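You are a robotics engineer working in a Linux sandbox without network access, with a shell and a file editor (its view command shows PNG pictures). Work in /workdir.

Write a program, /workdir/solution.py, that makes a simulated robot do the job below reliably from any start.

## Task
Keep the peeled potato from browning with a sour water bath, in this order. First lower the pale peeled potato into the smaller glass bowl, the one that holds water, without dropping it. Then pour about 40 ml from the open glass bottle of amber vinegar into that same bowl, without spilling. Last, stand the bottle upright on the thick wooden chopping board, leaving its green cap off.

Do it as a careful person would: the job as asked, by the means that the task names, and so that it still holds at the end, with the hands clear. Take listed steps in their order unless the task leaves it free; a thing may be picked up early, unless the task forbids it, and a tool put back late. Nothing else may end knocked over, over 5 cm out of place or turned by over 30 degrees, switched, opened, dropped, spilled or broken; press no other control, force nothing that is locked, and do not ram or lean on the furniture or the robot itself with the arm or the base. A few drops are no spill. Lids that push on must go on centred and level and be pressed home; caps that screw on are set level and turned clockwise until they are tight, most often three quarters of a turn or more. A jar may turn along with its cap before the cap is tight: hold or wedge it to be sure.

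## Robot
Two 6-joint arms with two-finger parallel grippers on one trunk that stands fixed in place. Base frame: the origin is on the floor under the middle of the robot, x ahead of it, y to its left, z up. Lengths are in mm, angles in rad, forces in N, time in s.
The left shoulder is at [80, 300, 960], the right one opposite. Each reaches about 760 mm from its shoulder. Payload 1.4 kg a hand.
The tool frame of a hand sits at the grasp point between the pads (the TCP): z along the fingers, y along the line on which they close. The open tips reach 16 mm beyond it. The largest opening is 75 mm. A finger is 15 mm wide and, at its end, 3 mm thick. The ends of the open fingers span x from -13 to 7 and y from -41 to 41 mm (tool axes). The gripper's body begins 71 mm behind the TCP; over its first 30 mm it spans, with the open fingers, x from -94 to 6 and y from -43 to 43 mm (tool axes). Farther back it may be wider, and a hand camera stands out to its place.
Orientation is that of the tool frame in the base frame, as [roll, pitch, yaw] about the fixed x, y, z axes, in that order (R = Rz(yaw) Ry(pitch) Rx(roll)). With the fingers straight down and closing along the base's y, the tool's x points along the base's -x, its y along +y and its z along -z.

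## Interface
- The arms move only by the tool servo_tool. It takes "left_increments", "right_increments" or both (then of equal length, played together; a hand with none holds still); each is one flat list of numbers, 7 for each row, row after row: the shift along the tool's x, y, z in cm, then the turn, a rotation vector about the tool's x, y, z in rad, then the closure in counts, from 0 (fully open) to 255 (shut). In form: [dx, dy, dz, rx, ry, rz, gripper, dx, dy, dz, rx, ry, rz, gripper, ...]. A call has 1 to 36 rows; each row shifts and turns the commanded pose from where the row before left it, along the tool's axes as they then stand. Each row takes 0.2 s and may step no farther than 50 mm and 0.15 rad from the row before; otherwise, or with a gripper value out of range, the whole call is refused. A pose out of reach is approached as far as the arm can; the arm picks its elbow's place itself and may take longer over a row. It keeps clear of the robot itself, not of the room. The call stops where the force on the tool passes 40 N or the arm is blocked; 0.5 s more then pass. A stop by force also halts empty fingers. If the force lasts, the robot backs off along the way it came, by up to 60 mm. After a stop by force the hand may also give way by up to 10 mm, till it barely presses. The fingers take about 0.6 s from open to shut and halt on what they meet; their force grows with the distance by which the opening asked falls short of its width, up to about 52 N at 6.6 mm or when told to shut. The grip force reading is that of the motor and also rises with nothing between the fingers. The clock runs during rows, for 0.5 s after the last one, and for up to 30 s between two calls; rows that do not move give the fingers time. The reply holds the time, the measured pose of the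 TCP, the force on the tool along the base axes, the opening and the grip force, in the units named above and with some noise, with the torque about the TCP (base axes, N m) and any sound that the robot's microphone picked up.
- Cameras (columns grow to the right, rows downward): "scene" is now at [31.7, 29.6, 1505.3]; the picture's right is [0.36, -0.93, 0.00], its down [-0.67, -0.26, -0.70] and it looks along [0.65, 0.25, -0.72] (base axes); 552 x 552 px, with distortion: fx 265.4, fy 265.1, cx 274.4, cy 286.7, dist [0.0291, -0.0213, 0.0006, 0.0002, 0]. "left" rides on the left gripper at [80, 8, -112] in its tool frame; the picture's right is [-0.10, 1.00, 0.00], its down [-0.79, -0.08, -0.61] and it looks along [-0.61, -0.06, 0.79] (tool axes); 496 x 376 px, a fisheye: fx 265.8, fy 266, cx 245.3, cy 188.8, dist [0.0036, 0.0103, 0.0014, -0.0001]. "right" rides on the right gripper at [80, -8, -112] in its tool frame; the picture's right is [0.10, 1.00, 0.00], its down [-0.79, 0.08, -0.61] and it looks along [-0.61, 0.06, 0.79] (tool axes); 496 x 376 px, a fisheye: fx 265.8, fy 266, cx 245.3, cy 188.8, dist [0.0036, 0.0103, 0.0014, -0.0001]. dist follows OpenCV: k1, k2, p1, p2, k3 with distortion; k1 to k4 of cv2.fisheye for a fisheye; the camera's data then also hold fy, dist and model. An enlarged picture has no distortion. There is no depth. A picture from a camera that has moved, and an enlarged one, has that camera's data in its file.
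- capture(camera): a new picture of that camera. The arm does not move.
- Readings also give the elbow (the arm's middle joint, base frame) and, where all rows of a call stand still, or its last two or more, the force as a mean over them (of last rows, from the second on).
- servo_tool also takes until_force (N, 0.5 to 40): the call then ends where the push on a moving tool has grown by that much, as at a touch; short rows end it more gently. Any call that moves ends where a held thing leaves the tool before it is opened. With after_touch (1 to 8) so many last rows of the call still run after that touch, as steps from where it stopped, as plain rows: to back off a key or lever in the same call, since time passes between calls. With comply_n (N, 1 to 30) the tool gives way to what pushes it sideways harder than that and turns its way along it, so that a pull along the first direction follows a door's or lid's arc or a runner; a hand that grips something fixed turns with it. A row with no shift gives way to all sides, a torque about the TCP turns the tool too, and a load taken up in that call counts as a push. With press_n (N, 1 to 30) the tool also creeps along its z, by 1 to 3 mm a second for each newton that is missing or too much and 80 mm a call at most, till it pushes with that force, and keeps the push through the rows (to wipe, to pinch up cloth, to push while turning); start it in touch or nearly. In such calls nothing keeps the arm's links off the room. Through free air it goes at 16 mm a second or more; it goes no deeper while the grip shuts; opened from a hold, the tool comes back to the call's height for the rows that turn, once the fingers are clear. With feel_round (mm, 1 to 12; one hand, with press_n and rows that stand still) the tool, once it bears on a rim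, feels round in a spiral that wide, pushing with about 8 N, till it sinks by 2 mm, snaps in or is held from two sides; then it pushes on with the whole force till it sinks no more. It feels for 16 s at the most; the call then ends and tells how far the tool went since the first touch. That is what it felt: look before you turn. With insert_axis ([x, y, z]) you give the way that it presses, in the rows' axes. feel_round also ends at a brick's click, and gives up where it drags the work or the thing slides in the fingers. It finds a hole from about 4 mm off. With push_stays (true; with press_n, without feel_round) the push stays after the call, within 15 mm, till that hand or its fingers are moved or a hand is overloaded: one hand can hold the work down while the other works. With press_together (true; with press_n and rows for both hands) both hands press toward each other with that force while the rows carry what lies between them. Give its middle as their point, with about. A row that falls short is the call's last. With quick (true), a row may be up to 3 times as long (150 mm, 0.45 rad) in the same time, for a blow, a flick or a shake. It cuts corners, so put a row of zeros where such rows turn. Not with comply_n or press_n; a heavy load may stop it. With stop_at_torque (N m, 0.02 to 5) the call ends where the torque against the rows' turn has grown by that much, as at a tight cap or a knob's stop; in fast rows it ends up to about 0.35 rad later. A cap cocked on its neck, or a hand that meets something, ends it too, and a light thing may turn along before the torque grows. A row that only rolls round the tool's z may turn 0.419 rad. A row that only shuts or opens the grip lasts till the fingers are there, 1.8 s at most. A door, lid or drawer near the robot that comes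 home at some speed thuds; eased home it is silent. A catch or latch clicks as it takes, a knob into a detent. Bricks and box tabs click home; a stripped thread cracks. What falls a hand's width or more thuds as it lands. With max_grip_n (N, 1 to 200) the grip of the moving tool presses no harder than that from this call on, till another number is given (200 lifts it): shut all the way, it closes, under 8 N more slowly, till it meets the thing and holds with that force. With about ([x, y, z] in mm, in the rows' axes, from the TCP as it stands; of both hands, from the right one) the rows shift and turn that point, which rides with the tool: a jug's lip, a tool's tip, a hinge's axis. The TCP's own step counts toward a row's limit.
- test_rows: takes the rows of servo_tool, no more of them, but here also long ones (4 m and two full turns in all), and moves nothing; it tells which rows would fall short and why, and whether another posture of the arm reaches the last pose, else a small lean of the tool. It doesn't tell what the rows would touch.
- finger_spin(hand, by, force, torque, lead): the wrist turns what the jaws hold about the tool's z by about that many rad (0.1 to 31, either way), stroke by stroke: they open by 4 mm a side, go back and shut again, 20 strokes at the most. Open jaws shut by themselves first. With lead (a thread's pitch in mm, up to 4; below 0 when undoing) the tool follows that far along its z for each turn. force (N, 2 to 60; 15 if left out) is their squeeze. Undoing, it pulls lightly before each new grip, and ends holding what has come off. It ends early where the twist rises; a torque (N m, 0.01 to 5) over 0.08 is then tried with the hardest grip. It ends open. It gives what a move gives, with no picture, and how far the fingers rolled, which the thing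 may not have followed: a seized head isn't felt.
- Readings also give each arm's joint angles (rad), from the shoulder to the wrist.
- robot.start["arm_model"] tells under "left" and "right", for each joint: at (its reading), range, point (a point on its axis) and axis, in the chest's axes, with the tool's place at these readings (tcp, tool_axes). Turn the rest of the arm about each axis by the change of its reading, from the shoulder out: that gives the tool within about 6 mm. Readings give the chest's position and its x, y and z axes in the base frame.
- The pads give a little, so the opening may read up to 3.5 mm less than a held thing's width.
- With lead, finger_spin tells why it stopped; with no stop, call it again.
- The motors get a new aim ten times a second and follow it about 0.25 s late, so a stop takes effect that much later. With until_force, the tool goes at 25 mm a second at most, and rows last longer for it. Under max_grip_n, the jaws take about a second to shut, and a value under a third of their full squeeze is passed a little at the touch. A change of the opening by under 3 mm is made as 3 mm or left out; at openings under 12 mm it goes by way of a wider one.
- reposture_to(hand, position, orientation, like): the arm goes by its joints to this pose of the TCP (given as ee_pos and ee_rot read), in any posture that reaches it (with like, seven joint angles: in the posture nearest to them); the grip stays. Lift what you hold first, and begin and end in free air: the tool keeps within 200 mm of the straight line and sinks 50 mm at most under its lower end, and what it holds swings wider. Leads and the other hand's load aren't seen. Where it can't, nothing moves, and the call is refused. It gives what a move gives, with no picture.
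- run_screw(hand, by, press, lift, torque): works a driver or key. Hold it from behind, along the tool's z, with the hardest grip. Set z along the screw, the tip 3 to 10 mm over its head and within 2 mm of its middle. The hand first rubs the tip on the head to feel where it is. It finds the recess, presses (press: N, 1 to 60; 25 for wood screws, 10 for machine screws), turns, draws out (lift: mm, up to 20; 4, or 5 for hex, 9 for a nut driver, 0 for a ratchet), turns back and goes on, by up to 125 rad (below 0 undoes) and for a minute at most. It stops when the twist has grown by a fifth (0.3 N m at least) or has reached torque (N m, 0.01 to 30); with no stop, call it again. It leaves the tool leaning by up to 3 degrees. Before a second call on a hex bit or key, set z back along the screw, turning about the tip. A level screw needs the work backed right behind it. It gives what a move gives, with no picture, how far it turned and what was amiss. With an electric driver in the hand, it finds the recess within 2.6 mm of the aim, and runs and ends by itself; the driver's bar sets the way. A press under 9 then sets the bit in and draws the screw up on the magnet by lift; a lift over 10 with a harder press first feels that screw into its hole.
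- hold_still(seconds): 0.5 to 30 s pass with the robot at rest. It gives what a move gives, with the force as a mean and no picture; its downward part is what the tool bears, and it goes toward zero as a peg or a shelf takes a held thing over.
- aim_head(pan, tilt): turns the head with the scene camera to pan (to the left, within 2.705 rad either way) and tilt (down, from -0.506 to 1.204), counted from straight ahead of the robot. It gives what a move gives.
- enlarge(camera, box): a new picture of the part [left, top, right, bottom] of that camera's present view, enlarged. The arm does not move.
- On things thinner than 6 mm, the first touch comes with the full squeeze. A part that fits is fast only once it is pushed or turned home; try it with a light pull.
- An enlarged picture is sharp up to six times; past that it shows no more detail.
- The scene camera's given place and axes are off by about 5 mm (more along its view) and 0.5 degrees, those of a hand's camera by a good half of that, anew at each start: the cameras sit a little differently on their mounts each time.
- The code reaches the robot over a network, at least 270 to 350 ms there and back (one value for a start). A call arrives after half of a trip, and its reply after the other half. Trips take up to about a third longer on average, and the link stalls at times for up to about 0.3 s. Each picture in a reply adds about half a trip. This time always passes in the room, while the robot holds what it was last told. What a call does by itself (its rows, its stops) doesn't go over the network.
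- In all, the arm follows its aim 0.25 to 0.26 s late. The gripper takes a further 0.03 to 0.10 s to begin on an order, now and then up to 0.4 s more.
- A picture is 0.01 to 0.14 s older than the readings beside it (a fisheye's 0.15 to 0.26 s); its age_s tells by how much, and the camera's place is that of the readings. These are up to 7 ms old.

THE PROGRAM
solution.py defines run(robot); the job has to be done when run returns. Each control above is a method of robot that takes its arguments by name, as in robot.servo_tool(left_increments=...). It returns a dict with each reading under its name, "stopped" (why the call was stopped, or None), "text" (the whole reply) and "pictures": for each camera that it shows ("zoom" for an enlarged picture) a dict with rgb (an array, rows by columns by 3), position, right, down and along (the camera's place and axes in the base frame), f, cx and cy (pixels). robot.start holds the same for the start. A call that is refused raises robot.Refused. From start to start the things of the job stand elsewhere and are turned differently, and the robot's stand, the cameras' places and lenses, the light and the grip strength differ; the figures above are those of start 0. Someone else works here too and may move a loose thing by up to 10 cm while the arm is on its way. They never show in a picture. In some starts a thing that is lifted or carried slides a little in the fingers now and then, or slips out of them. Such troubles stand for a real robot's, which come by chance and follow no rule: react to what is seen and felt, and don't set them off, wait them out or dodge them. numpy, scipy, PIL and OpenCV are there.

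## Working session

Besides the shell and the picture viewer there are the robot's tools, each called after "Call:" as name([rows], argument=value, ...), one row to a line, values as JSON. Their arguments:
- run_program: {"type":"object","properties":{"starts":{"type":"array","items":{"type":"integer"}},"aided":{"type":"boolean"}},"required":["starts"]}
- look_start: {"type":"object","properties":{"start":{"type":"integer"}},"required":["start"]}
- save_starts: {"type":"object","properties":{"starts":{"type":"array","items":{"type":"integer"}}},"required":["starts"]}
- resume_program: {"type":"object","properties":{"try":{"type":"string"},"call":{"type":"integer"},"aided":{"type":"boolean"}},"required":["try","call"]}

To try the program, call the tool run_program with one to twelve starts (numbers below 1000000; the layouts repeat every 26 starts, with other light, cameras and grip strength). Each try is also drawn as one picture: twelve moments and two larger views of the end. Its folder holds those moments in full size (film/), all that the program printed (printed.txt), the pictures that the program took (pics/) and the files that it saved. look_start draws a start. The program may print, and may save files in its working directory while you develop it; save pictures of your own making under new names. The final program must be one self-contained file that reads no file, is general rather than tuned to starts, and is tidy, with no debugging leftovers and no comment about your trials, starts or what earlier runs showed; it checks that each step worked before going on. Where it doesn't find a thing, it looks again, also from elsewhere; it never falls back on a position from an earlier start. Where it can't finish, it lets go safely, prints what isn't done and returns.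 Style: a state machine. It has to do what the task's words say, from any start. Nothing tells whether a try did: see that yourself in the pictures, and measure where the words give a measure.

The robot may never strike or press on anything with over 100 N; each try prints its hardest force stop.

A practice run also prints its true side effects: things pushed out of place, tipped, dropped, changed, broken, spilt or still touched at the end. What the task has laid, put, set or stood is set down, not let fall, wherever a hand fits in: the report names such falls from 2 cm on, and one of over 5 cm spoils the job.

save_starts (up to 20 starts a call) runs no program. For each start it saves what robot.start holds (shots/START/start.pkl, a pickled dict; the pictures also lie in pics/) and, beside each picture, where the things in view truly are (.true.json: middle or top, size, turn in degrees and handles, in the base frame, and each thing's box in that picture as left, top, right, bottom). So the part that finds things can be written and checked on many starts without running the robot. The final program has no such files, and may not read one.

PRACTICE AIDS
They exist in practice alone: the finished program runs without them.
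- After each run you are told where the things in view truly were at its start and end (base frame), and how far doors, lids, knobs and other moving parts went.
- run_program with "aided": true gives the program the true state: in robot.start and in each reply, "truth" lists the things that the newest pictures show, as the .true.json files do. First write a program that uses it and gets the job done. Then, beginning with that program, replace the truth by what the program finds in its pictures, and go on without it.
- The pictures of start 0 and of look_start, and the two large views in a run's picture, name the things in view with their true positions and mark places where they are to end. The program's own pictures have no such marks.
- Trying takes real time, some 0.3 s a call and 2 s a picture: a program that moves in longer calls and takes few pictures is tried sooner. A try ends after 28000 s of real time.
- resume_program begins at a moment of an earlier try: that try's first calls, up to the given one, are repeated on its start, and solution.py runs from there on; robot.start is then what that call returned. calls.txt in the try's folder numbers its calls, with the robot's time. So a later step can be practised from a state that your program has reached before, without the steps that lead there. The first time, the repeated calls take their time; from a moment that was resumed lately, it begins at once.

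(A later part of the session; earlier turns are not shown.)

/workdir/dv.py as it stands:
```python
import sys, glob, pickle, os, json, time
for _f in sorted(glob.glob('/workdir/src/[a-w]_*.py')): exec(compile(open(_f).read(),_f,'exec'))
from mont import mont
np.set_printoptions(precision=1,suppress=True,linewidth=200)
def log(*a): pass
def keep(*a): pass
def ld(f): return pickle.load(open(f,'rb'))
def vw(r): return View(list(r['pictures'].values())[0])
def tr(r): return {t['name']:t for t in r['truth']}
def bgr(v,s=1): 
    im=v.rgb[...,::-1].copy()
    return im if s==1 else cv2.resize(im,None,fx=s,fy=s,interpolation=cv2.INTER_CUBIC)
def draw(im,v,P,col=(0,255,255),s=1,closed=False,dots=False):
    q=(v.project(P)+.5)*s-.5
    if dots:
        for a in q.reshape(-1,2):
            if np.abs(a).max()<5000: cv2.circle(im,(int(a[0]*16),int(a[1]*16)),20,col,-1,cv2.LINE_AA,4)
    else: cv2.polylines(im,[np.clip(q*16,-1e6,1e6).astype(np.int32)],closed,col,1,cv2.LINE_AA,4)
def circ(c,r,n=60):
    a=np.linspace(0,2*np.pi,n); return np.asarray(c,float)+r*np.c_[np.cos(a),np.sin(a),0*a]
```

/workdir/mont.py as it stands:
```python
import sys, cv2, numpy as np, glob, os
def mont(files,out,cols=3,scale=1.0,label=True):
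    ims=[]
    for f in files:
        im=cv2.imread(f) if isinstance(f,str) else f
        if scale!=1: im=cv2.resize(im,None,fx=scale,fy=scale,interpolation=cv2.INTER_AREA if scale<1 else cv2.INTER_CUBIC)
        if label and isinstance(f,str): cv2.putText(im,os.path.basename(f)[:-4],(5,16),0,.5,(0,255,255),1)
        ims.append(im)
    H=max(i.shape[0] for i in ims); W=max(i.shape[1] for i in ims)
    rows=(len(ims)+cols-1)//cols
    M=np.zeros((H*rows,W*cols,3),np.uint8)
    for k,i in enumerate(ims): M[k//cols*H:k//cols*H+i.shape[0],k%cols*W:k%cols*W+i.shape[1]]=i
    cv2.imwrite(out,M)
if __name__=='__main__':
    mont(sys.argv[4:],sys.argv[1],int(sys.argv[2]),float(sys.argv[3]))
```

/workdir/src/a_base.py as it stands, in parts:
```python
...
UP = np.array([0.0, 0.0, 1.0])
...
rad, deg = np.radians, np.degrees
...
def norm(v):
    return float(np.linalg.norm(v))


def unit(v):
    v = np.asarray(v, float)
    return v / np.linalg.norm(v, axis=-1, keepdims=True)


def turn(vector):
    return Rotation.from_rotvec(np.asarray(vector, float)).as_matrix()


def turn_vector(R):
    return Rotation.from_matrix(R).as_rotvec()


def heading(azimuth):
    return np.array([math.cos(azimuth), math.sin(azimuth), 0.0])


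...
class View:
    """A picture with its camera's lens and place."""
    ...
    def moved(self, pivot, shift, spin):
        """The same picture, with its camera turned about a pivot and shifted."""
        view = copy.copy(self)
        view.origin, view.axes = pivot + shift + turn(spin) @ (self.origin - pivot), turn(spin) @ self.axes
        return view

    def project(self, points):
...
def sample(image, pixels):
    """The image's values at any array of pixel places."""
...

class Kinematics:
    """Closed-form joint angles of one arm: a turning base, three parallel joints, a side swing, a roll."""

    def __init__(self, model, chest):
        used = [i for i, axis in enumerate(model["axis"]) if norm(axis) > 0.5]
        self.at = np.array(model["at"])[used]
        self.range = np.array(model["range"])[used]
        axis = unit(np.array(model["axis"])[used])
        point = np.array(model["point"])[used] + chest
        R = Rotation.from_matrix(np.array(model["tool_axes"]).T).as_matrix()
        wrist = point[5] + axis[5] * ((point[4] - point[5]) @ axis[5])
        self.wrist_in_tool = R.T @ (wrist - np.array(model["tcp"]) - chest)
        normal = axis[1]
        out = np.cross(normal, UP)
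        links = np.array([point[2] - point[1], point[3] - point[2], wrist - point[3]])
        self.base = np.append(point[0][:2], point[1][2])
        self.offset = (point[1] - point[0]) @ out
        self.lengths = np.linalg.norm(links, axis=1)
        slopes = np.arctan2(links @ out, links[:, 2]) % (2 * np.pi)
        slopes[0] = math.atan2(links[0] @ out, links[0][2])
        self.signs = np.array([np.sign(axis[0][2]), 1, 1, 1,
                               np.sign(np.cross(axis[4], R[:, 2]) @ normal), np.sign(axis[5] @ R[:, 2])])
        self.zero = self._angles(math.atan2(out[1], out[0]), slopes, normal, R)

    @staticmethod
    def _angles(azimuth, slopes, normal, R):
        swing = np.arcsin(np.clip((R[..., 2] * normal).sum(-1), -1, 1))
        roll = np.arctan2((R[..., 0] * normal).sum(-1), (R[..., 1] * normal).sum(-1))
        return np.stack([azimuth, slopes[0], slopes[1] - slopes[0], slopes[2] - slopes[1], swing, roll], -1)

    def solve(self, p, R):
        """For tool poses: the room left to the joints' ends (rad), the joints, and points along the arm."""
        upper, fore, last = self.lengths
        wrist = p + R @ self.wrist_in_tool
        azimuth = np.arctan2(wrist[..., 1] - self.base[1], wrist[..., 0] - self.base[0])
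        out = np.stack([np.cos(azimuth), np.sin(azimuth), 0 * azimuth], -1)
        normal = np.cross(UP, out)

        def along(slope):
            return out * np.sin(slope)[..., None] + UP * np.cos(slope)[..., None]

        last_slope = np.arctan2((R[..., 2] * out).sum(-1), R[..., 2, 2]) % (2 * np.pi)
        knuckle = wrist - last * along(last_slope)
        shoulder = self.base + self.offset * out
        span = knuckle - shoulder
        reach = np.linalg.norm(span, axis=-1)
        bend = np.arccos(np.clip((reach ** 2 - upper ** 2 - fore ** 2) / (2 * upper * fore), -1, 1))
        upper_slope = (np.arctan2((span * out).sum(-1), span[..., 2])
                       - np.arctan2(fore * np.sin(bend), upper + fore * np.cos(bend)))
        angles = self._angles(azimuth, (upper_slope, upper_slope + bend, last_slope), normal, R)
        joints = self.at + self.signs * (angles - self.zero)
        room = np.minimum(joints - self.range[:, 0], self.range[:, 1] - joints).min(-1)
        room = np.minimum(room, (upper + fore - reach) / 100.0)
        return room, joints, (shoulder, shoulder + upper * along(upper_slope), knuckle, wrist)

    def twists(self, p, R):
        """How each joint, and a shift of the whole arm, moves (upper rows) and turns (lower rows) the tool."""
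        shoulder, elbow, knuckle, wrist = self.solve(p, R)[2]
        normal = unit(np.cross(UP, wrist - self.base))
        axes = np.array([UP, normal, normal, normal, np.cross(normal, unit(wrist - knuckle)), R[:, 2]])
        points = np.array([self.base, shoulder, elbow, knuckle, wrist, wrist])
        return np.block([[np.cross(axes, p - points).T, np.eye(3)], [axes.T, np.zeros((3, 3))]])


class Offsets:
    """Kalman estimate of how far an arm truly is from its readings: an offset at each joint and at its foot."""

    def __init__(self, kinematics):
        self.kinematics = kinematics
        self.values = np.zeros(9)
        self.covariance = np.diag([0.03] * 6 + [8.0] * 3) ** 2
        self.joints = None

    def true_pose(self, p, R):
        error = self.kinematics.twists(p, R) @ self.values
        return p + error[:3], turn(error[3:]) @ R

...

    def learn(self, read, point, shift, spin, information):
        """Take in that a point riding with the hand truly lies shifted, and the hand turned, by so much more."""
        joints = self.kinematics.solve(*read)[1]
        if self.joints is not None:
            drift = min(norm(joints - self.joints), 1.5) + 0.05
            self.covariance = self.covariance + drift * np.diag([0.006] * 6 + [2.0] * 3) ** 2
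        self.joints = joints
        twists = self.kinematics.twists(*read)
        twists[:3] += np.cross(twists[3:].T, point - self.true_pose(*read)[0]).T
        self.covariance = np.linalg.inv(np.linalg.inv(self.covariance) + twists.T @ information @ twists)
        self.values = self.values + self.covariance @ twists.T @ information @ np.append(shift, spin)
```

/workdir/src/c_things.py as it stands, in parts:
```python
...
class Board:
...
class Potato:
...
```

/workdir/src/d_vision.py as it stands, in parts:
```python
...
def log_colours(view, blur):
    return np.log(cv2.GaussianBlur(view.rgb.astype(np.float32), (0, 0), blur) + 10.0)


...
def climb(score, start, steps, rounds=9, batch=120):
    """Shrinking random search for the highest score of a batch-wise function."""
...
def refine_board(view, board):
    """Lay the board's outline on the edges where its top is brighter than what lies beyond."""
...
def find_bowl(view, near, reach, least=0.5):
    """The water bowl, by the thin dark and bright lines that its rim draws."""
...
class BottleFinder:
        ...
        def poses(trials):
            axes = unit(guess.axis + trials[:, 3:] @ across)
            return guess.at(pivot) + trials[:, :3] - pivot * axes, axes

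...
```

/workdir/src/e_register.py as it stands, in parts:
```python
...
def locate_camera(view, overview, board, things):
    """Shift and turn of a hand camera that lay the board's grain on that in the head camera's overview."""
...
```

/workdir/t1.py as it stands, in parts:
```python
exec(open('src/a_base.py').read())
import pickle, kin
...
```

View /workdir/dbg/a.png

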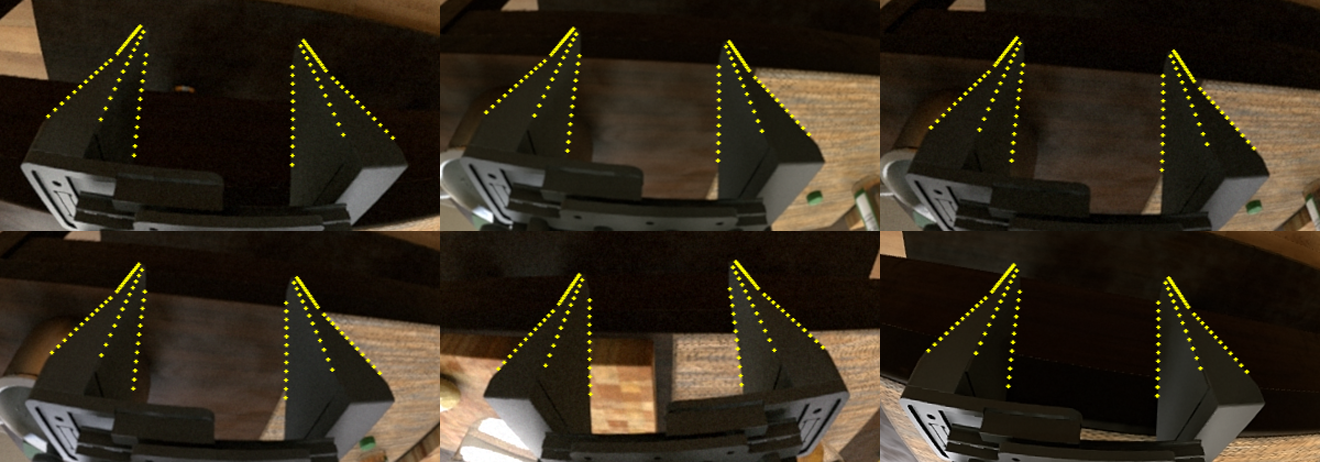

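```bash
cd /workdir; cat >> src/e_register.py <<'E'


FINGER_EDGES = np.array([[[-37.9, 37.0, -33.3], [-3.5, 36.4, 13.9]], [[6.6, 37.1, 15.1], [5.5, 41.0, -50.7]],
                         [[7.0, 39.8, 15.7], [6.9, 44.8, -12.0]], [[6.9, 44.8, -12.0], [14.0, 55.1, -57.7]]])


def mount_shift(view, pose):
    """How far a hand camera sits from its given place (tool axes), by where it sees the open fingers."""
    brightness = log_colours(view, 0.8).mean(-1)
    edges = np.moveaxis(np.linspace(FINGER_EDGES[:, 0], FINGER_EDGES[:, 1], 14)[1:-1], 0, 1)
    edges = np.concatenate([edges, edges * [1, -1, 1]])

    def score(trials):
        pixels = view.project(pose[0] + (edges - trials[:, None, None]) @ pose[1].T)
        normal = unit(np.gradient(pixels, axis=-2))[..., ::-1] * [1, -1]
        step = sample(brightness, pixels + normal) - sample(brightness, pixels - normal)
        return np.tanh(np.sqrt(np.abs(step.reshape(len(trials), -1, 4).mean(-1)) / 0.5)).mean(-1)

    trials = np.random.default_rng(0).normal(size=(2500, 3)) * 4.0
    return climb(score, trials[score(trials).argmax()], (1.5, 1.5, 1.5), 7, 60)
E
cat > t10.py <<'E'
from dv import *
import dv,itertools
ims=[]
def pose(r,side='left'):
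    v0=View(S['pictures'][side]); R0=Rotation.from_euler('xyz',S[side+'_ee_rot']).as_matrix(); p0=np.array(S[side+'_ee_pos']); v=vw(r)
    M=v.axes@v0.axes.T; return v.origin+M@(p0-v0.origin),M@R0
def corrected(r,O,m):
    rd=pose(r); t=O.true_pose(*rd); return vw(r).moved(rd[0],t[0]-rd[0]+t[1]@m,turn_vector(t[1]@rd[1].T))
def box(im,v,p,R,lo,hi,col,s):
    C=np.array(list(itertools.product(*zip(lo,hi))),float)
    for i,j in itertools.combinations(range(8),2):
        if (C[i]!=C[j]).sum()==1: draw(im,v,p+np.array([C[i],C[j]])@R.T,col,s)
for s in (0,2):
    S=ld(f'shots/{s}/start.pkl'); K=Kinematics(S['arm_model']['left'],np.array(S['chest position'])); O=Offsets(K)
    r=ld(glob.glob(f'runs/006_start{s}/k003*')[0]); sv=vw(r); r1=ld(glob.glob(f'runs/006_start{s}/k001*')[0]); T=tr(r1)
    board=refine_board(sv,Board(*T['chopping board']['centre'][:2],0)); bowl=find_bowl(sv,board.centre,60); tp=T['peeled potato']; pot=Potato(tp['centre'],rad(tp['yaw']))
    fs=sorted(glob.glob(f'runs/006_start{s}/k*_hand.pkl'))+[f'runs/006_start{s}/k012_pre.pkl']
    for f in fs: m,q=mount_shift(vw(ld(f)),pose(ld(f))); print(s,m,q)
    for f,g in zip(fs,sorted(glob.glob(f'runs/006_start{s}/k*_shape.pkl'))):
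        hr=ld(f); v=corrected(hr,O,m); out=locate_camera(v,sv,board,[bowl,pot]) if 'hand' in f else None
        if out: O.learn(pose(hr),v.origin,*out)
        p,R=O.true_pose(*pose(hr)); z=vw(ld(g)); im=(255*(bgr(z)/255.)**.6).astype(np.uint8)
        box(im,z,p,R,(-94,-43,-101),(6,43,-71),(0,255,255),1); box(im,z,p,R,(65,-8,-135),(95,23,-108),(0,0,255),1)
        for sg in (1,-1): draw(im,z,p+(np.array([[7,37.5,16],[-8,37.5,14],[-65,37.5,-71],[6,37.5,-71],[7,37.5,16],[6,60,-55],[6,60,-71]])*[1,sg,1])@R.T,(0,255,0))
        _,_,pts=K.solve(p,R); draw(im,z,np.array([*pts[1:],p+R@[-44,0,0]]),(255,0,255))
        if s==2: ims.append(im)
mont(ims,'dbg/a.png',2,1.2)
E
python3 t10.py
```

```text
0 [-3.7  3.7  6.4] 0.7878090739250183
0 [-3.8  3.8  6. ] 0.6265280842781067
0 [-3.8  3.5  6.2] 0.6402308344841003
0 [-3.5  3.7  5.8] 0.7846654057502747
2 [ 0.7  3.1 -2.3] 0.787712812423706
2 [ 1.1  3.1 -4.3] 0.6247440576553345
2 [ 1.3  3.3 -4.5] 0.682871401309967
2 [ 0.7  3.  -2.2] 0.7503604888916016
```

View /workdir/dbg/a.png

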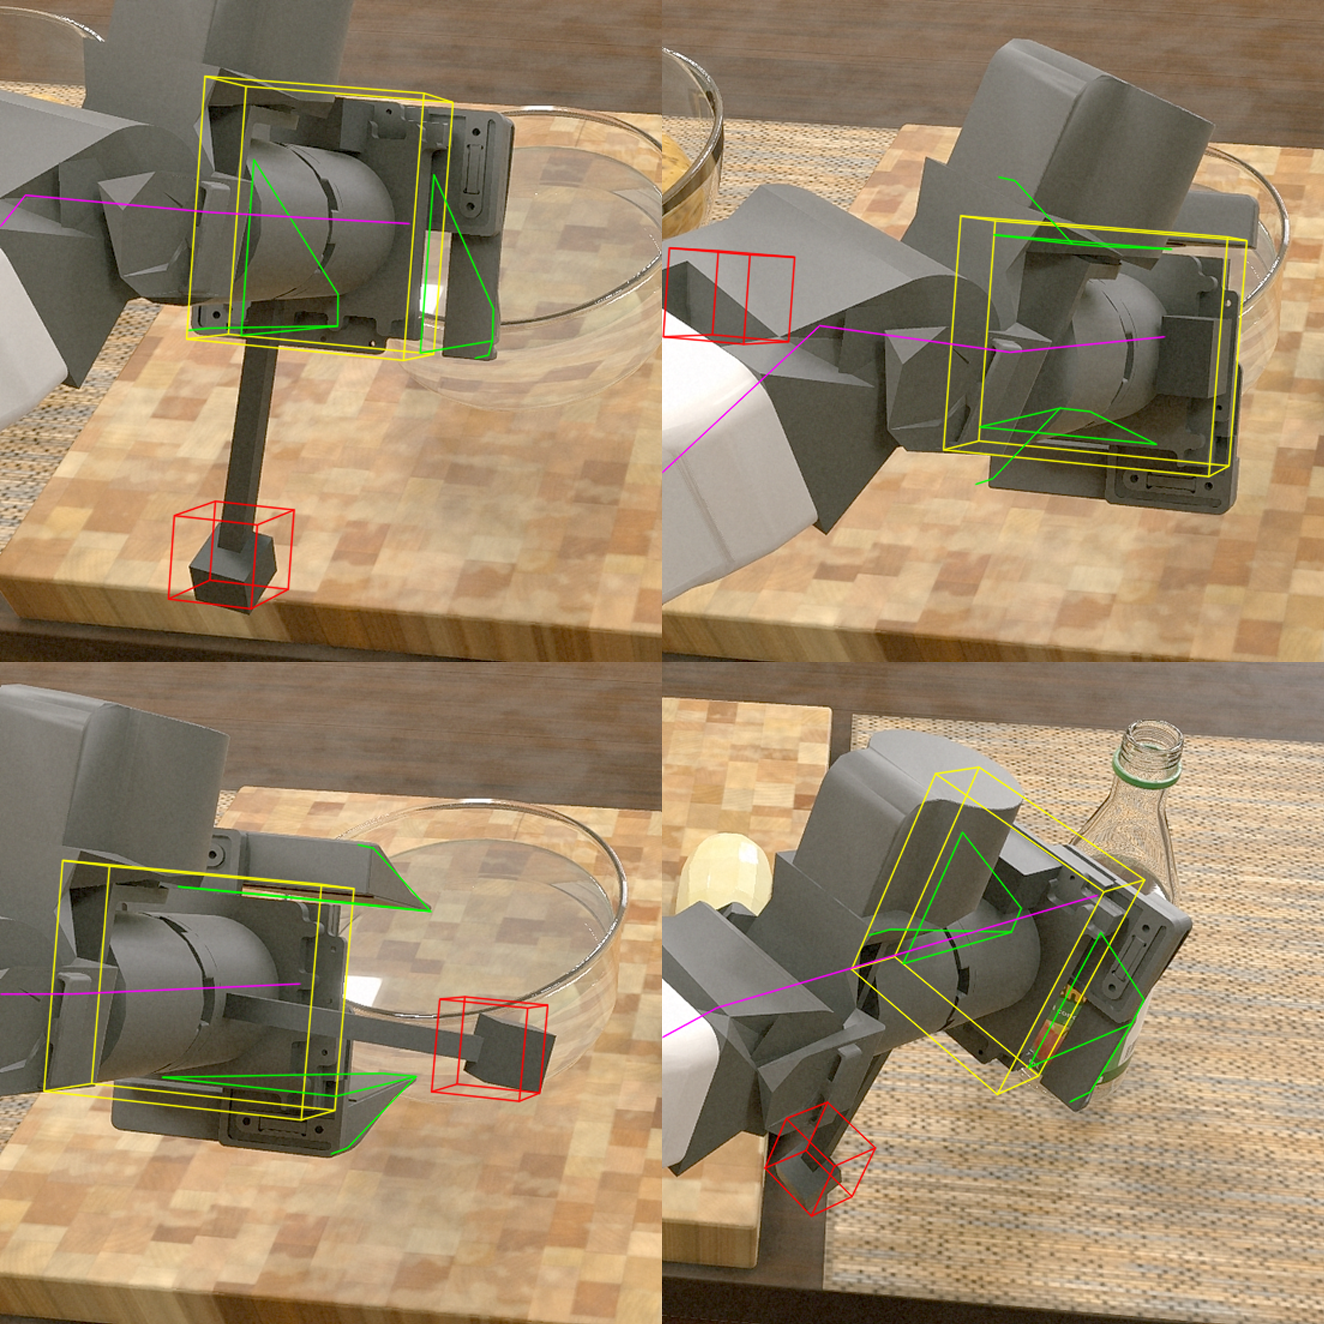

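```bash
cd /workdir; cat src/x1.py; python3 - <<'E'
from dv import *
import json
rows=[]
for s in range(26):
    T={}
    for f in glob.glob(f'shots/{s}/pics/*.true.json'):
        J=json.load(open(f)); J=J if isinstance(J,list) else J.get('things',J)
        for t in J: T[t['name']]=t
    if s==0: print({k:(v.get('centre',v.get('top')),v.get('size')) for k,v in T.items()})
    rows.append(T)
pickle.dump(rows,open('layouts.pkl','wb'))
for s,T in enumerate(rows):
    b=np.array(T['chopping board']['centre'])
    g=lambda n:[k for k in T if n in k]
    print(s,b[:2].astype(int),'pot',np.array(T['peeled potato']['centre'][:2]).astype(int),int(T['peeled potato']['yaw']),'bot',np.array(T['vinegar bottle']['centre'][:2]).astype(int) if 'vinegar bottle' in T else None,[(k[:9],*(np.array(T[k]['centre'])-b)[:2].astype(int).tolist()) for k in T if any(n in k for n in('large','pan','jug','cap')) and 'centre' in T[k]])
E
```

```text
def zoom_at(robot, view, P, half, camera='scene'):
    u, v = view.project(P)
    u = min(max(u, half), view.width - half); v = min(max(v, half), view.height - half)
    return robot.enlarge(camera=camera, box=[int(u-half), int(v-half), int(u+half), int(v+half)])

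def run(robot):
    s = robot.start
    T = {t['name']: t for t in s['truth']}
    L, Rr = Arm(robot, 'left'), Arm(robot, 'right')
    if Rr.p[2] < 1000:
        Rr.go([(Rr.p + [-10, 0, 140], FINGERS_DOWN)])
    Rr.go([(np.array([290., -400, 1040]), hand_axes(-.3, .2)), (np.array([270., -480, 1060]), hand_axes(-.6, .3))])
    robot.aim_head(pan=0.1, tilt=0.75)
    r = robot.capture(camera='scene'); sv = View(r['pictures']['scene']); keep('scene', r)
    b = np.array(T['vinegar bottle']['centre']); b[2] = 921 + 100
    keep('bottle', zoom_at(robot, sv, b + [0, 0, 20], 50))
    keep('board', zoom_at(robot, sv, np.array([560, 220, 960.]), 125))
    az = math.atan2(b[1] - 300, b[0] - 60)
    Rg = hand_axes(az, rad(65))
    L.go([(np.array([380., 330, 1100]), hand_axes(0, rad(45)))])
    for P, R in (([450., 230, 1080], hand_axes(0, rad(45))), ([450., 200, 1100], hand_axes(0, rad(45), rad(90))), ([450., 200, 1100], hand_axes(0, rad(45), rad(-90)))):
        L.go([(np.array(P), hand_axes(0, rad(45))), (np.array(P), R)])
        keep('hand', robot.capture(camera='left'))
        keep('shape', zoom_at(robot, sv, L.p - 80 * L.R[:, 2], 75))
    L.go([(np.array([450., 200, 1100]), hand_axes(0, rad(45))), (b - 150 * heading(az) + [0, 0, 70], Rg)])
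    for so in (130, 90, 60):
        L.go([(b - so * heading(az) + [0, 0, 10], Rg)])
        keep('pre', robot.capture(camera='left'))
    keep('shape', zoom_at(robot, sv, L.p - 40 * L.R[:, 2], 75))
{'peeled potato': ([513.0, 108.0, 983.0], [108.0, 54.0, 47.0]), 'glass water bowl': ([540.0, 268.0, 1003.0], [195.0, 195.0, 86.0]), 'vinegar bottle': ([475.0, -62.0, 1038.0], [66.0, 66.0, 233.0]), 'chopping board': ([540.0, 278.0, 940.0], [440.0, 429.0, 40.0]), 'saucepan lid': ([442.0, -602.0, 1035.0], [180.0, 180.0, 58.0]), 'saucepan': ([470.0, -680.0, 969.0], [344.0, 178.0, 97.0]), 'potato': ([525.0, 657.0, 997.0], [90.0, 66.0, 58.0])}
0 [540 278] pot [513 108] 173 bot [475 -62] [('saucepan ', -98, -880), ('saucepan', -70, -958)]
1 [590 178] pot [513 -15] 179 bot [ 624 -146] [('large gla', 52, 406)]
2 [590 228] pot [572  62] 0 bot [ 526 -140] [('saucepan ', -98, -880), ('saucepan', -70, -958), ('large gla', 52, 406)]
3 [540 278] pot [523  99] -89 bot [676 -74] [('saucepan ', -98, -880), ('saucepan', -70, -958)]
4 [590 228] pot [528  54] 22 bot [734 -92] [('saucepan ', -98, -880), ('saucepan', -70, -958), ('large gla', 52, 406)]
5 [590 228] pot [588  49] 12 bot [478 -98] [('saucepan ', -98, -880), ('saucepan', -70, -958), ('large gla', 52, 406)]
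6 [590 228] pot [557  69] 6 bot [485 -93] [('saucepan ', -98, -880), ('saucepan', -70, -958), ('large gla', 52, 406)]
7 [590 228] pot [434 141] -84 bot [652 -89] [('saucepan ', -98, -880), ('saucepan', -70, -958), ('large gla', 52, 406)]
8 [590 278] pot [603 105] 167 bot [ 552 -100] [('saucepan ', -98, -880), ('saucepan', -70, -958)]
9 [590 228] pot [544  43] -4 bot [728 -56] [('saucepan ', -98, -880), ('saucepan', -70, -958), ('large gla', 52, 406)]
10 [590 228] pot [536  49] 88 bot [ 710 -104] [('saucepan ', -98, -880), ('saucepan', -70, -958), ('large gla', 52, 406)]
11 [590 178] pot [609   0] -15 bot [ 660 -104] [('large gla', 52, 406)]
12 [590 278] pot [551  99] 86 bot [ 572 -170] [('saucepan ', -98, -880), ('saucepan', -70, -958)]
13 [590 228] pot [414 120] -73 bot [ 575 -124] [('saucepan ', -98, -880), ('saucepan', -70, -958), ('large gla', 52, 406)]
14 [590 228] pot [541  44] 5 bot [ 516 -107] [('saucepan ', -98, -880), ('saucepan', -70, -958), ('large gla', 52, 406)]
15 [590 228] pot [527  43] -159 bot [715 -46] [('saucepan ', -98, -880), ('saucepan', -70, -958), ('large gla', 52, 406)]
16 [640 278] pot [591 112] -178 bot [578 -51] [('saucepan ', -98, -880), ('saucepan', -70, -958)]
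17 [540 278] pot [522  93] -150 bot [697 -38] [('saucepan ', -98, -880), ('saucepan', -70, -958)]
18 [540 278] pot [528 104] -24 bot [552   4] [('saucepan ', -98, -880), ('saucepan', -70, -958)]
19 [590 228] pot [618  74] -172 bot [ 610 -109] [('saucepan ', -98, -880), ('saucepan', -70, -958), ('large gla', 52, 406)]
20 [590 228] pot [431 114] -115 bot [ 549 -139] [('saucepan ', -98, -880), ('saucepan', -70, -958), ('large gla', 52, 406)]
21 [590 228] pot [405 120] -81 bot [585 -80] [('saucepan ', -98, -880), ('saucepan', -70, -958), ('large gla', 52, 406)]
22 [540 228] pot [505  47] 135 bot [ 507 -122] [('saucepan ', -98, -880), ('saucepan', -70, -958), ('large gla', 52, 406)]
23 [540 278] pot [461  85] 169 bot [584  -7] [('saucepan ', -98, -880), ('saucepan', -70, -958)]
24 [590 278] pot [428 116] -163 bot [480 -65] [('saucepan ', -98, -880), ('saucepan', -70, -958)]
25 [540 278] pot [535 100] 18 bot [418 -44] [('saucepan ', -98, -880), ('saucepan', -70, -958)]
```

```bash
cd /workdir; python3 - <<'E'
s=open('src/a_base.py').read()
i=s.index("class Kinematics:")
s=s[:i]+'''class Kinematics:
    """One arm in closed form: a turning base, three parallel joints, a side swing and a roll."""

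    def __init__(self, model, chest):
        used = [i for i, axis in enumerate(model["axis"]) if norm(axis) > 0.5]
        axis = unit(np.array(model["axis"])[used])
        point = np.array(model["point"])[used] + chest
        R = Rotation.from_matrix(np.array(model["tool_axes"]).T).as_matrix()
        wrist = point[5] + axis[5] * ((point[4] - point[5]) @ axis[5])
        self.wrist_in_tool = R.T @ (wrist - np.array(model["tcp"]) - chest)
        normal = axis[1]
        out = np.cross(normal, UP)
        links = np.array([point[2] - point[1], point[3] - point[2], wrist - point[3]])
        self.base = np.append(point[0][:2], point[1][2])
        self.offset = (point[1] - point[0]) @ out
        self.lengths = np.linalg.norm(links, axis=1)
        slopes = np.arctan2(links @ out, links[:, 2]) % (2 * np.pi)
        slopes[0] = math.atan2(links[0] @ out, links[0][2])
        signs = np.sign([axis[0][2], 1, 1, 1, np.cross(axis[4], R[:, 2]) @ normal, axis[5] @ R[:, 2]])
        travel = (np.array(model["range"])[used].T - np.array(model["at"])[used]) * signs
        self.low, self.high = np.sort(self._angles(math.atan2(out[1], out[0]), slopes, normal, R) + travel, axis=0)
        self.high[2] = min(self.high[2], np.pi)
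        self.low[2] = max(self.low[2], 0.25)

    @staticmethod
    def _angles(azimuth, slopes, normal, R):
        swing = np.arcsin(np.clip(dot(R[..., 2], normal), -1, 1))
        roll = np.arctan2(dot(R[..., 0], normal), dot(R[..., 1], normal))
        return np.stack([azimuth, slopes[0], slopes[1] - slopes[0], slopes[2] - slopes[1], swing, roll], -1)

    def angles(self, p, R):
        """Joint angles for tool poses. Out of reach, the elbow's angle turns negative."""
        upper, fore, last = self.lengths
        wrist = p + R @ self.wrist_in_tool - self.base
        azimuth = np.arctan2(wrist[..., 1], wrist[..., 0])
        out = heading(azimuth)
        last_slope = np.arctan2(dot(R[..., 2], out), R[..., 2, 2]) % (2 * np.pi)
        ahead = dot(wrist, out) - self.offset - last * np.sin(last_slope)
        above = wrist[..., 2] - last * np.cos(last_slope)
        cosine = (ahead ** 2 + above ** 2 - upper ** 2 - fore ** 2) / (2 * upper * fore)
        bend = np.arccos(np.clip(cosine, -1, 1)) - np.maximum(cosine - 1, 0)
        slope = np.arctan2(ahead, above) - np.arctan2(fore * np.sin(bend), upper + fore * np.cos(bend))
        return self._angles(azimuth, (slope, slope + bend, last_slope), np.cross(UP, out), R)

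    def chain(self, angles):
        """For joint angles: a point on each joint's axis, these axes, and the tool's pose."""
        out = heading(angles[..., 0])
        normal = np.cross(UP, out)
        slopes = np.cumsum(angles[..., 1:4], -1)[..., None]
        links = out[..., None, :] * np.sin(slopes) + UP * np.cos(slopes)
        points = [self.base + 0 * out, self.base + self.offset * out]
        for k in range(3):
            points.append(points[-1] + self.lengths[k] * links[..., k, :])
        last, swing, roll = links[..., 2, :], angles[..., 4:5], angles[..., 5:6]
        z, y = last * np.cos(swing) + normal * np.sin(swing), normal * np.cos(swing) - last * np.sin(swing)
        x = np.cross(y, z)
        R = np.stack([x * np.cos(roll) + y * np.sin(roll), y * np.cos(roll) - x * np.sin(roll), z], -1)
        axes = [UP + 0 * out, normal, normal, normal, np.cross(last, normal), z]
        return np.stack(points + points[-1:], -2), np.stack(axes, -2), (points[-1] - R @ self.wrist_in_tool, R)

    def twists(self, p, R):
        """How each joint, and a shift of the whole arm, moves (upper rows) and turns (lower rows) the tool."""
        points, axes, _ = self.chain(self.angles(p, R))
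        return np.block([[np.cross(axes, p - points).T, np.eye(3)], [axes.T, np.zeros((3, 3))]])


'''+s[s.index("class Offsets:"):]
s=s.replace("joints = self.kinematics.solve(*read)[1]","joints = self.kinematics.angles(*read)")
s=s.replace('''def turn(vector):''','''def dot(a, b):
    return (a * b).sum(-1)


def turn(vector):''')
s=s.replace("    return np.array([math.cos(azimuth), math.sin(azimuth), 0.0])","    return np.stack([np.cos(azimuth), np.sin(azimuth), 0.0 * azimuth], -1)")
s=s.replace('''    def learn(self''','''    def room(self, angles):
        """How far true joint angles stay from the joints' ends."""
        read = angles - self.values[:6]
        return np.minimum(read - self.kinematics.low, self.kinematics.high - read).min(-1)

    def learn(self''')
open('src/a_base.py','w').write(s)
E
python3 - <<'E'
import sys; sys.path.insert(0,'/workdir')
from dv import *
np.set_printoptions(precision=3)
for side in ('left','right'):
    S=ld('/workdir/shots/0/start.pkl'); K=Kinematics(S['arm_model'][side],np.array(S['chest position'])); print(K.low,K.high,K.lengths,K.base,K.offset)
    A=np.random.default_rng(0).uniform(K.low+.05,K.high-.05,(1000,6)); A[:,0]*=.3
    _,_,(p,R)=K.chain(A); B=K.angles(p,R); print((np.abs(A-B).max(1)<1e-6).mean())
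    p=np.array(S[side+'_ee_pos']);R=Rotation.from_euler('xyz',S[side+'_ee_rot']).as_matrix(); a=K.angles(p,R); print(a,S[side+'_joint angles'])
    J=K.twists(p,R)
    for k in range(6):
        d=np.eye(6)[k]*1e-5; p2,R2=K.chain(a+d)[2]; print(np.abs(np.r_[p2-p,turn_vector(R2@R.T)]/1e-5-J[:,k]).max().round(3),end=' ')
    print()
E
```

```text
[-3.019 -1.536  0.25  -1.297 -1.536 -2.06 ] [2.583 2.059 2.814 1.775 1.536 2.059] [264.027 252.209  73.947] [ 60.1 300.  960. ] 20.00021759914803
0.811
[-0.002  0.083  1.286  1.77   0.005  0.006] [0.003, 0.084, 0.0, 1.525, 1.531, 1.576, -0.005]
0.001 0.001 0.001 0.001 0.001 0.0 
[-2.583 -1.536  0.25  -1.296 -1.536 -2.059] [3.019 2.059 2.814 1.776 1.536 2.059] [263.968 252.268  74.052] [  60.1 -300.   960. ] 20.041898705112192
0.81
[-0.632  0.022  1.345  1.769 -0.009 -0.627] [-0.632, 0.023, 0.0, 1.583, 1.529, 1.58, -0.627]
0.001 0.001 0.001 0.001 0.001 0.0 
```

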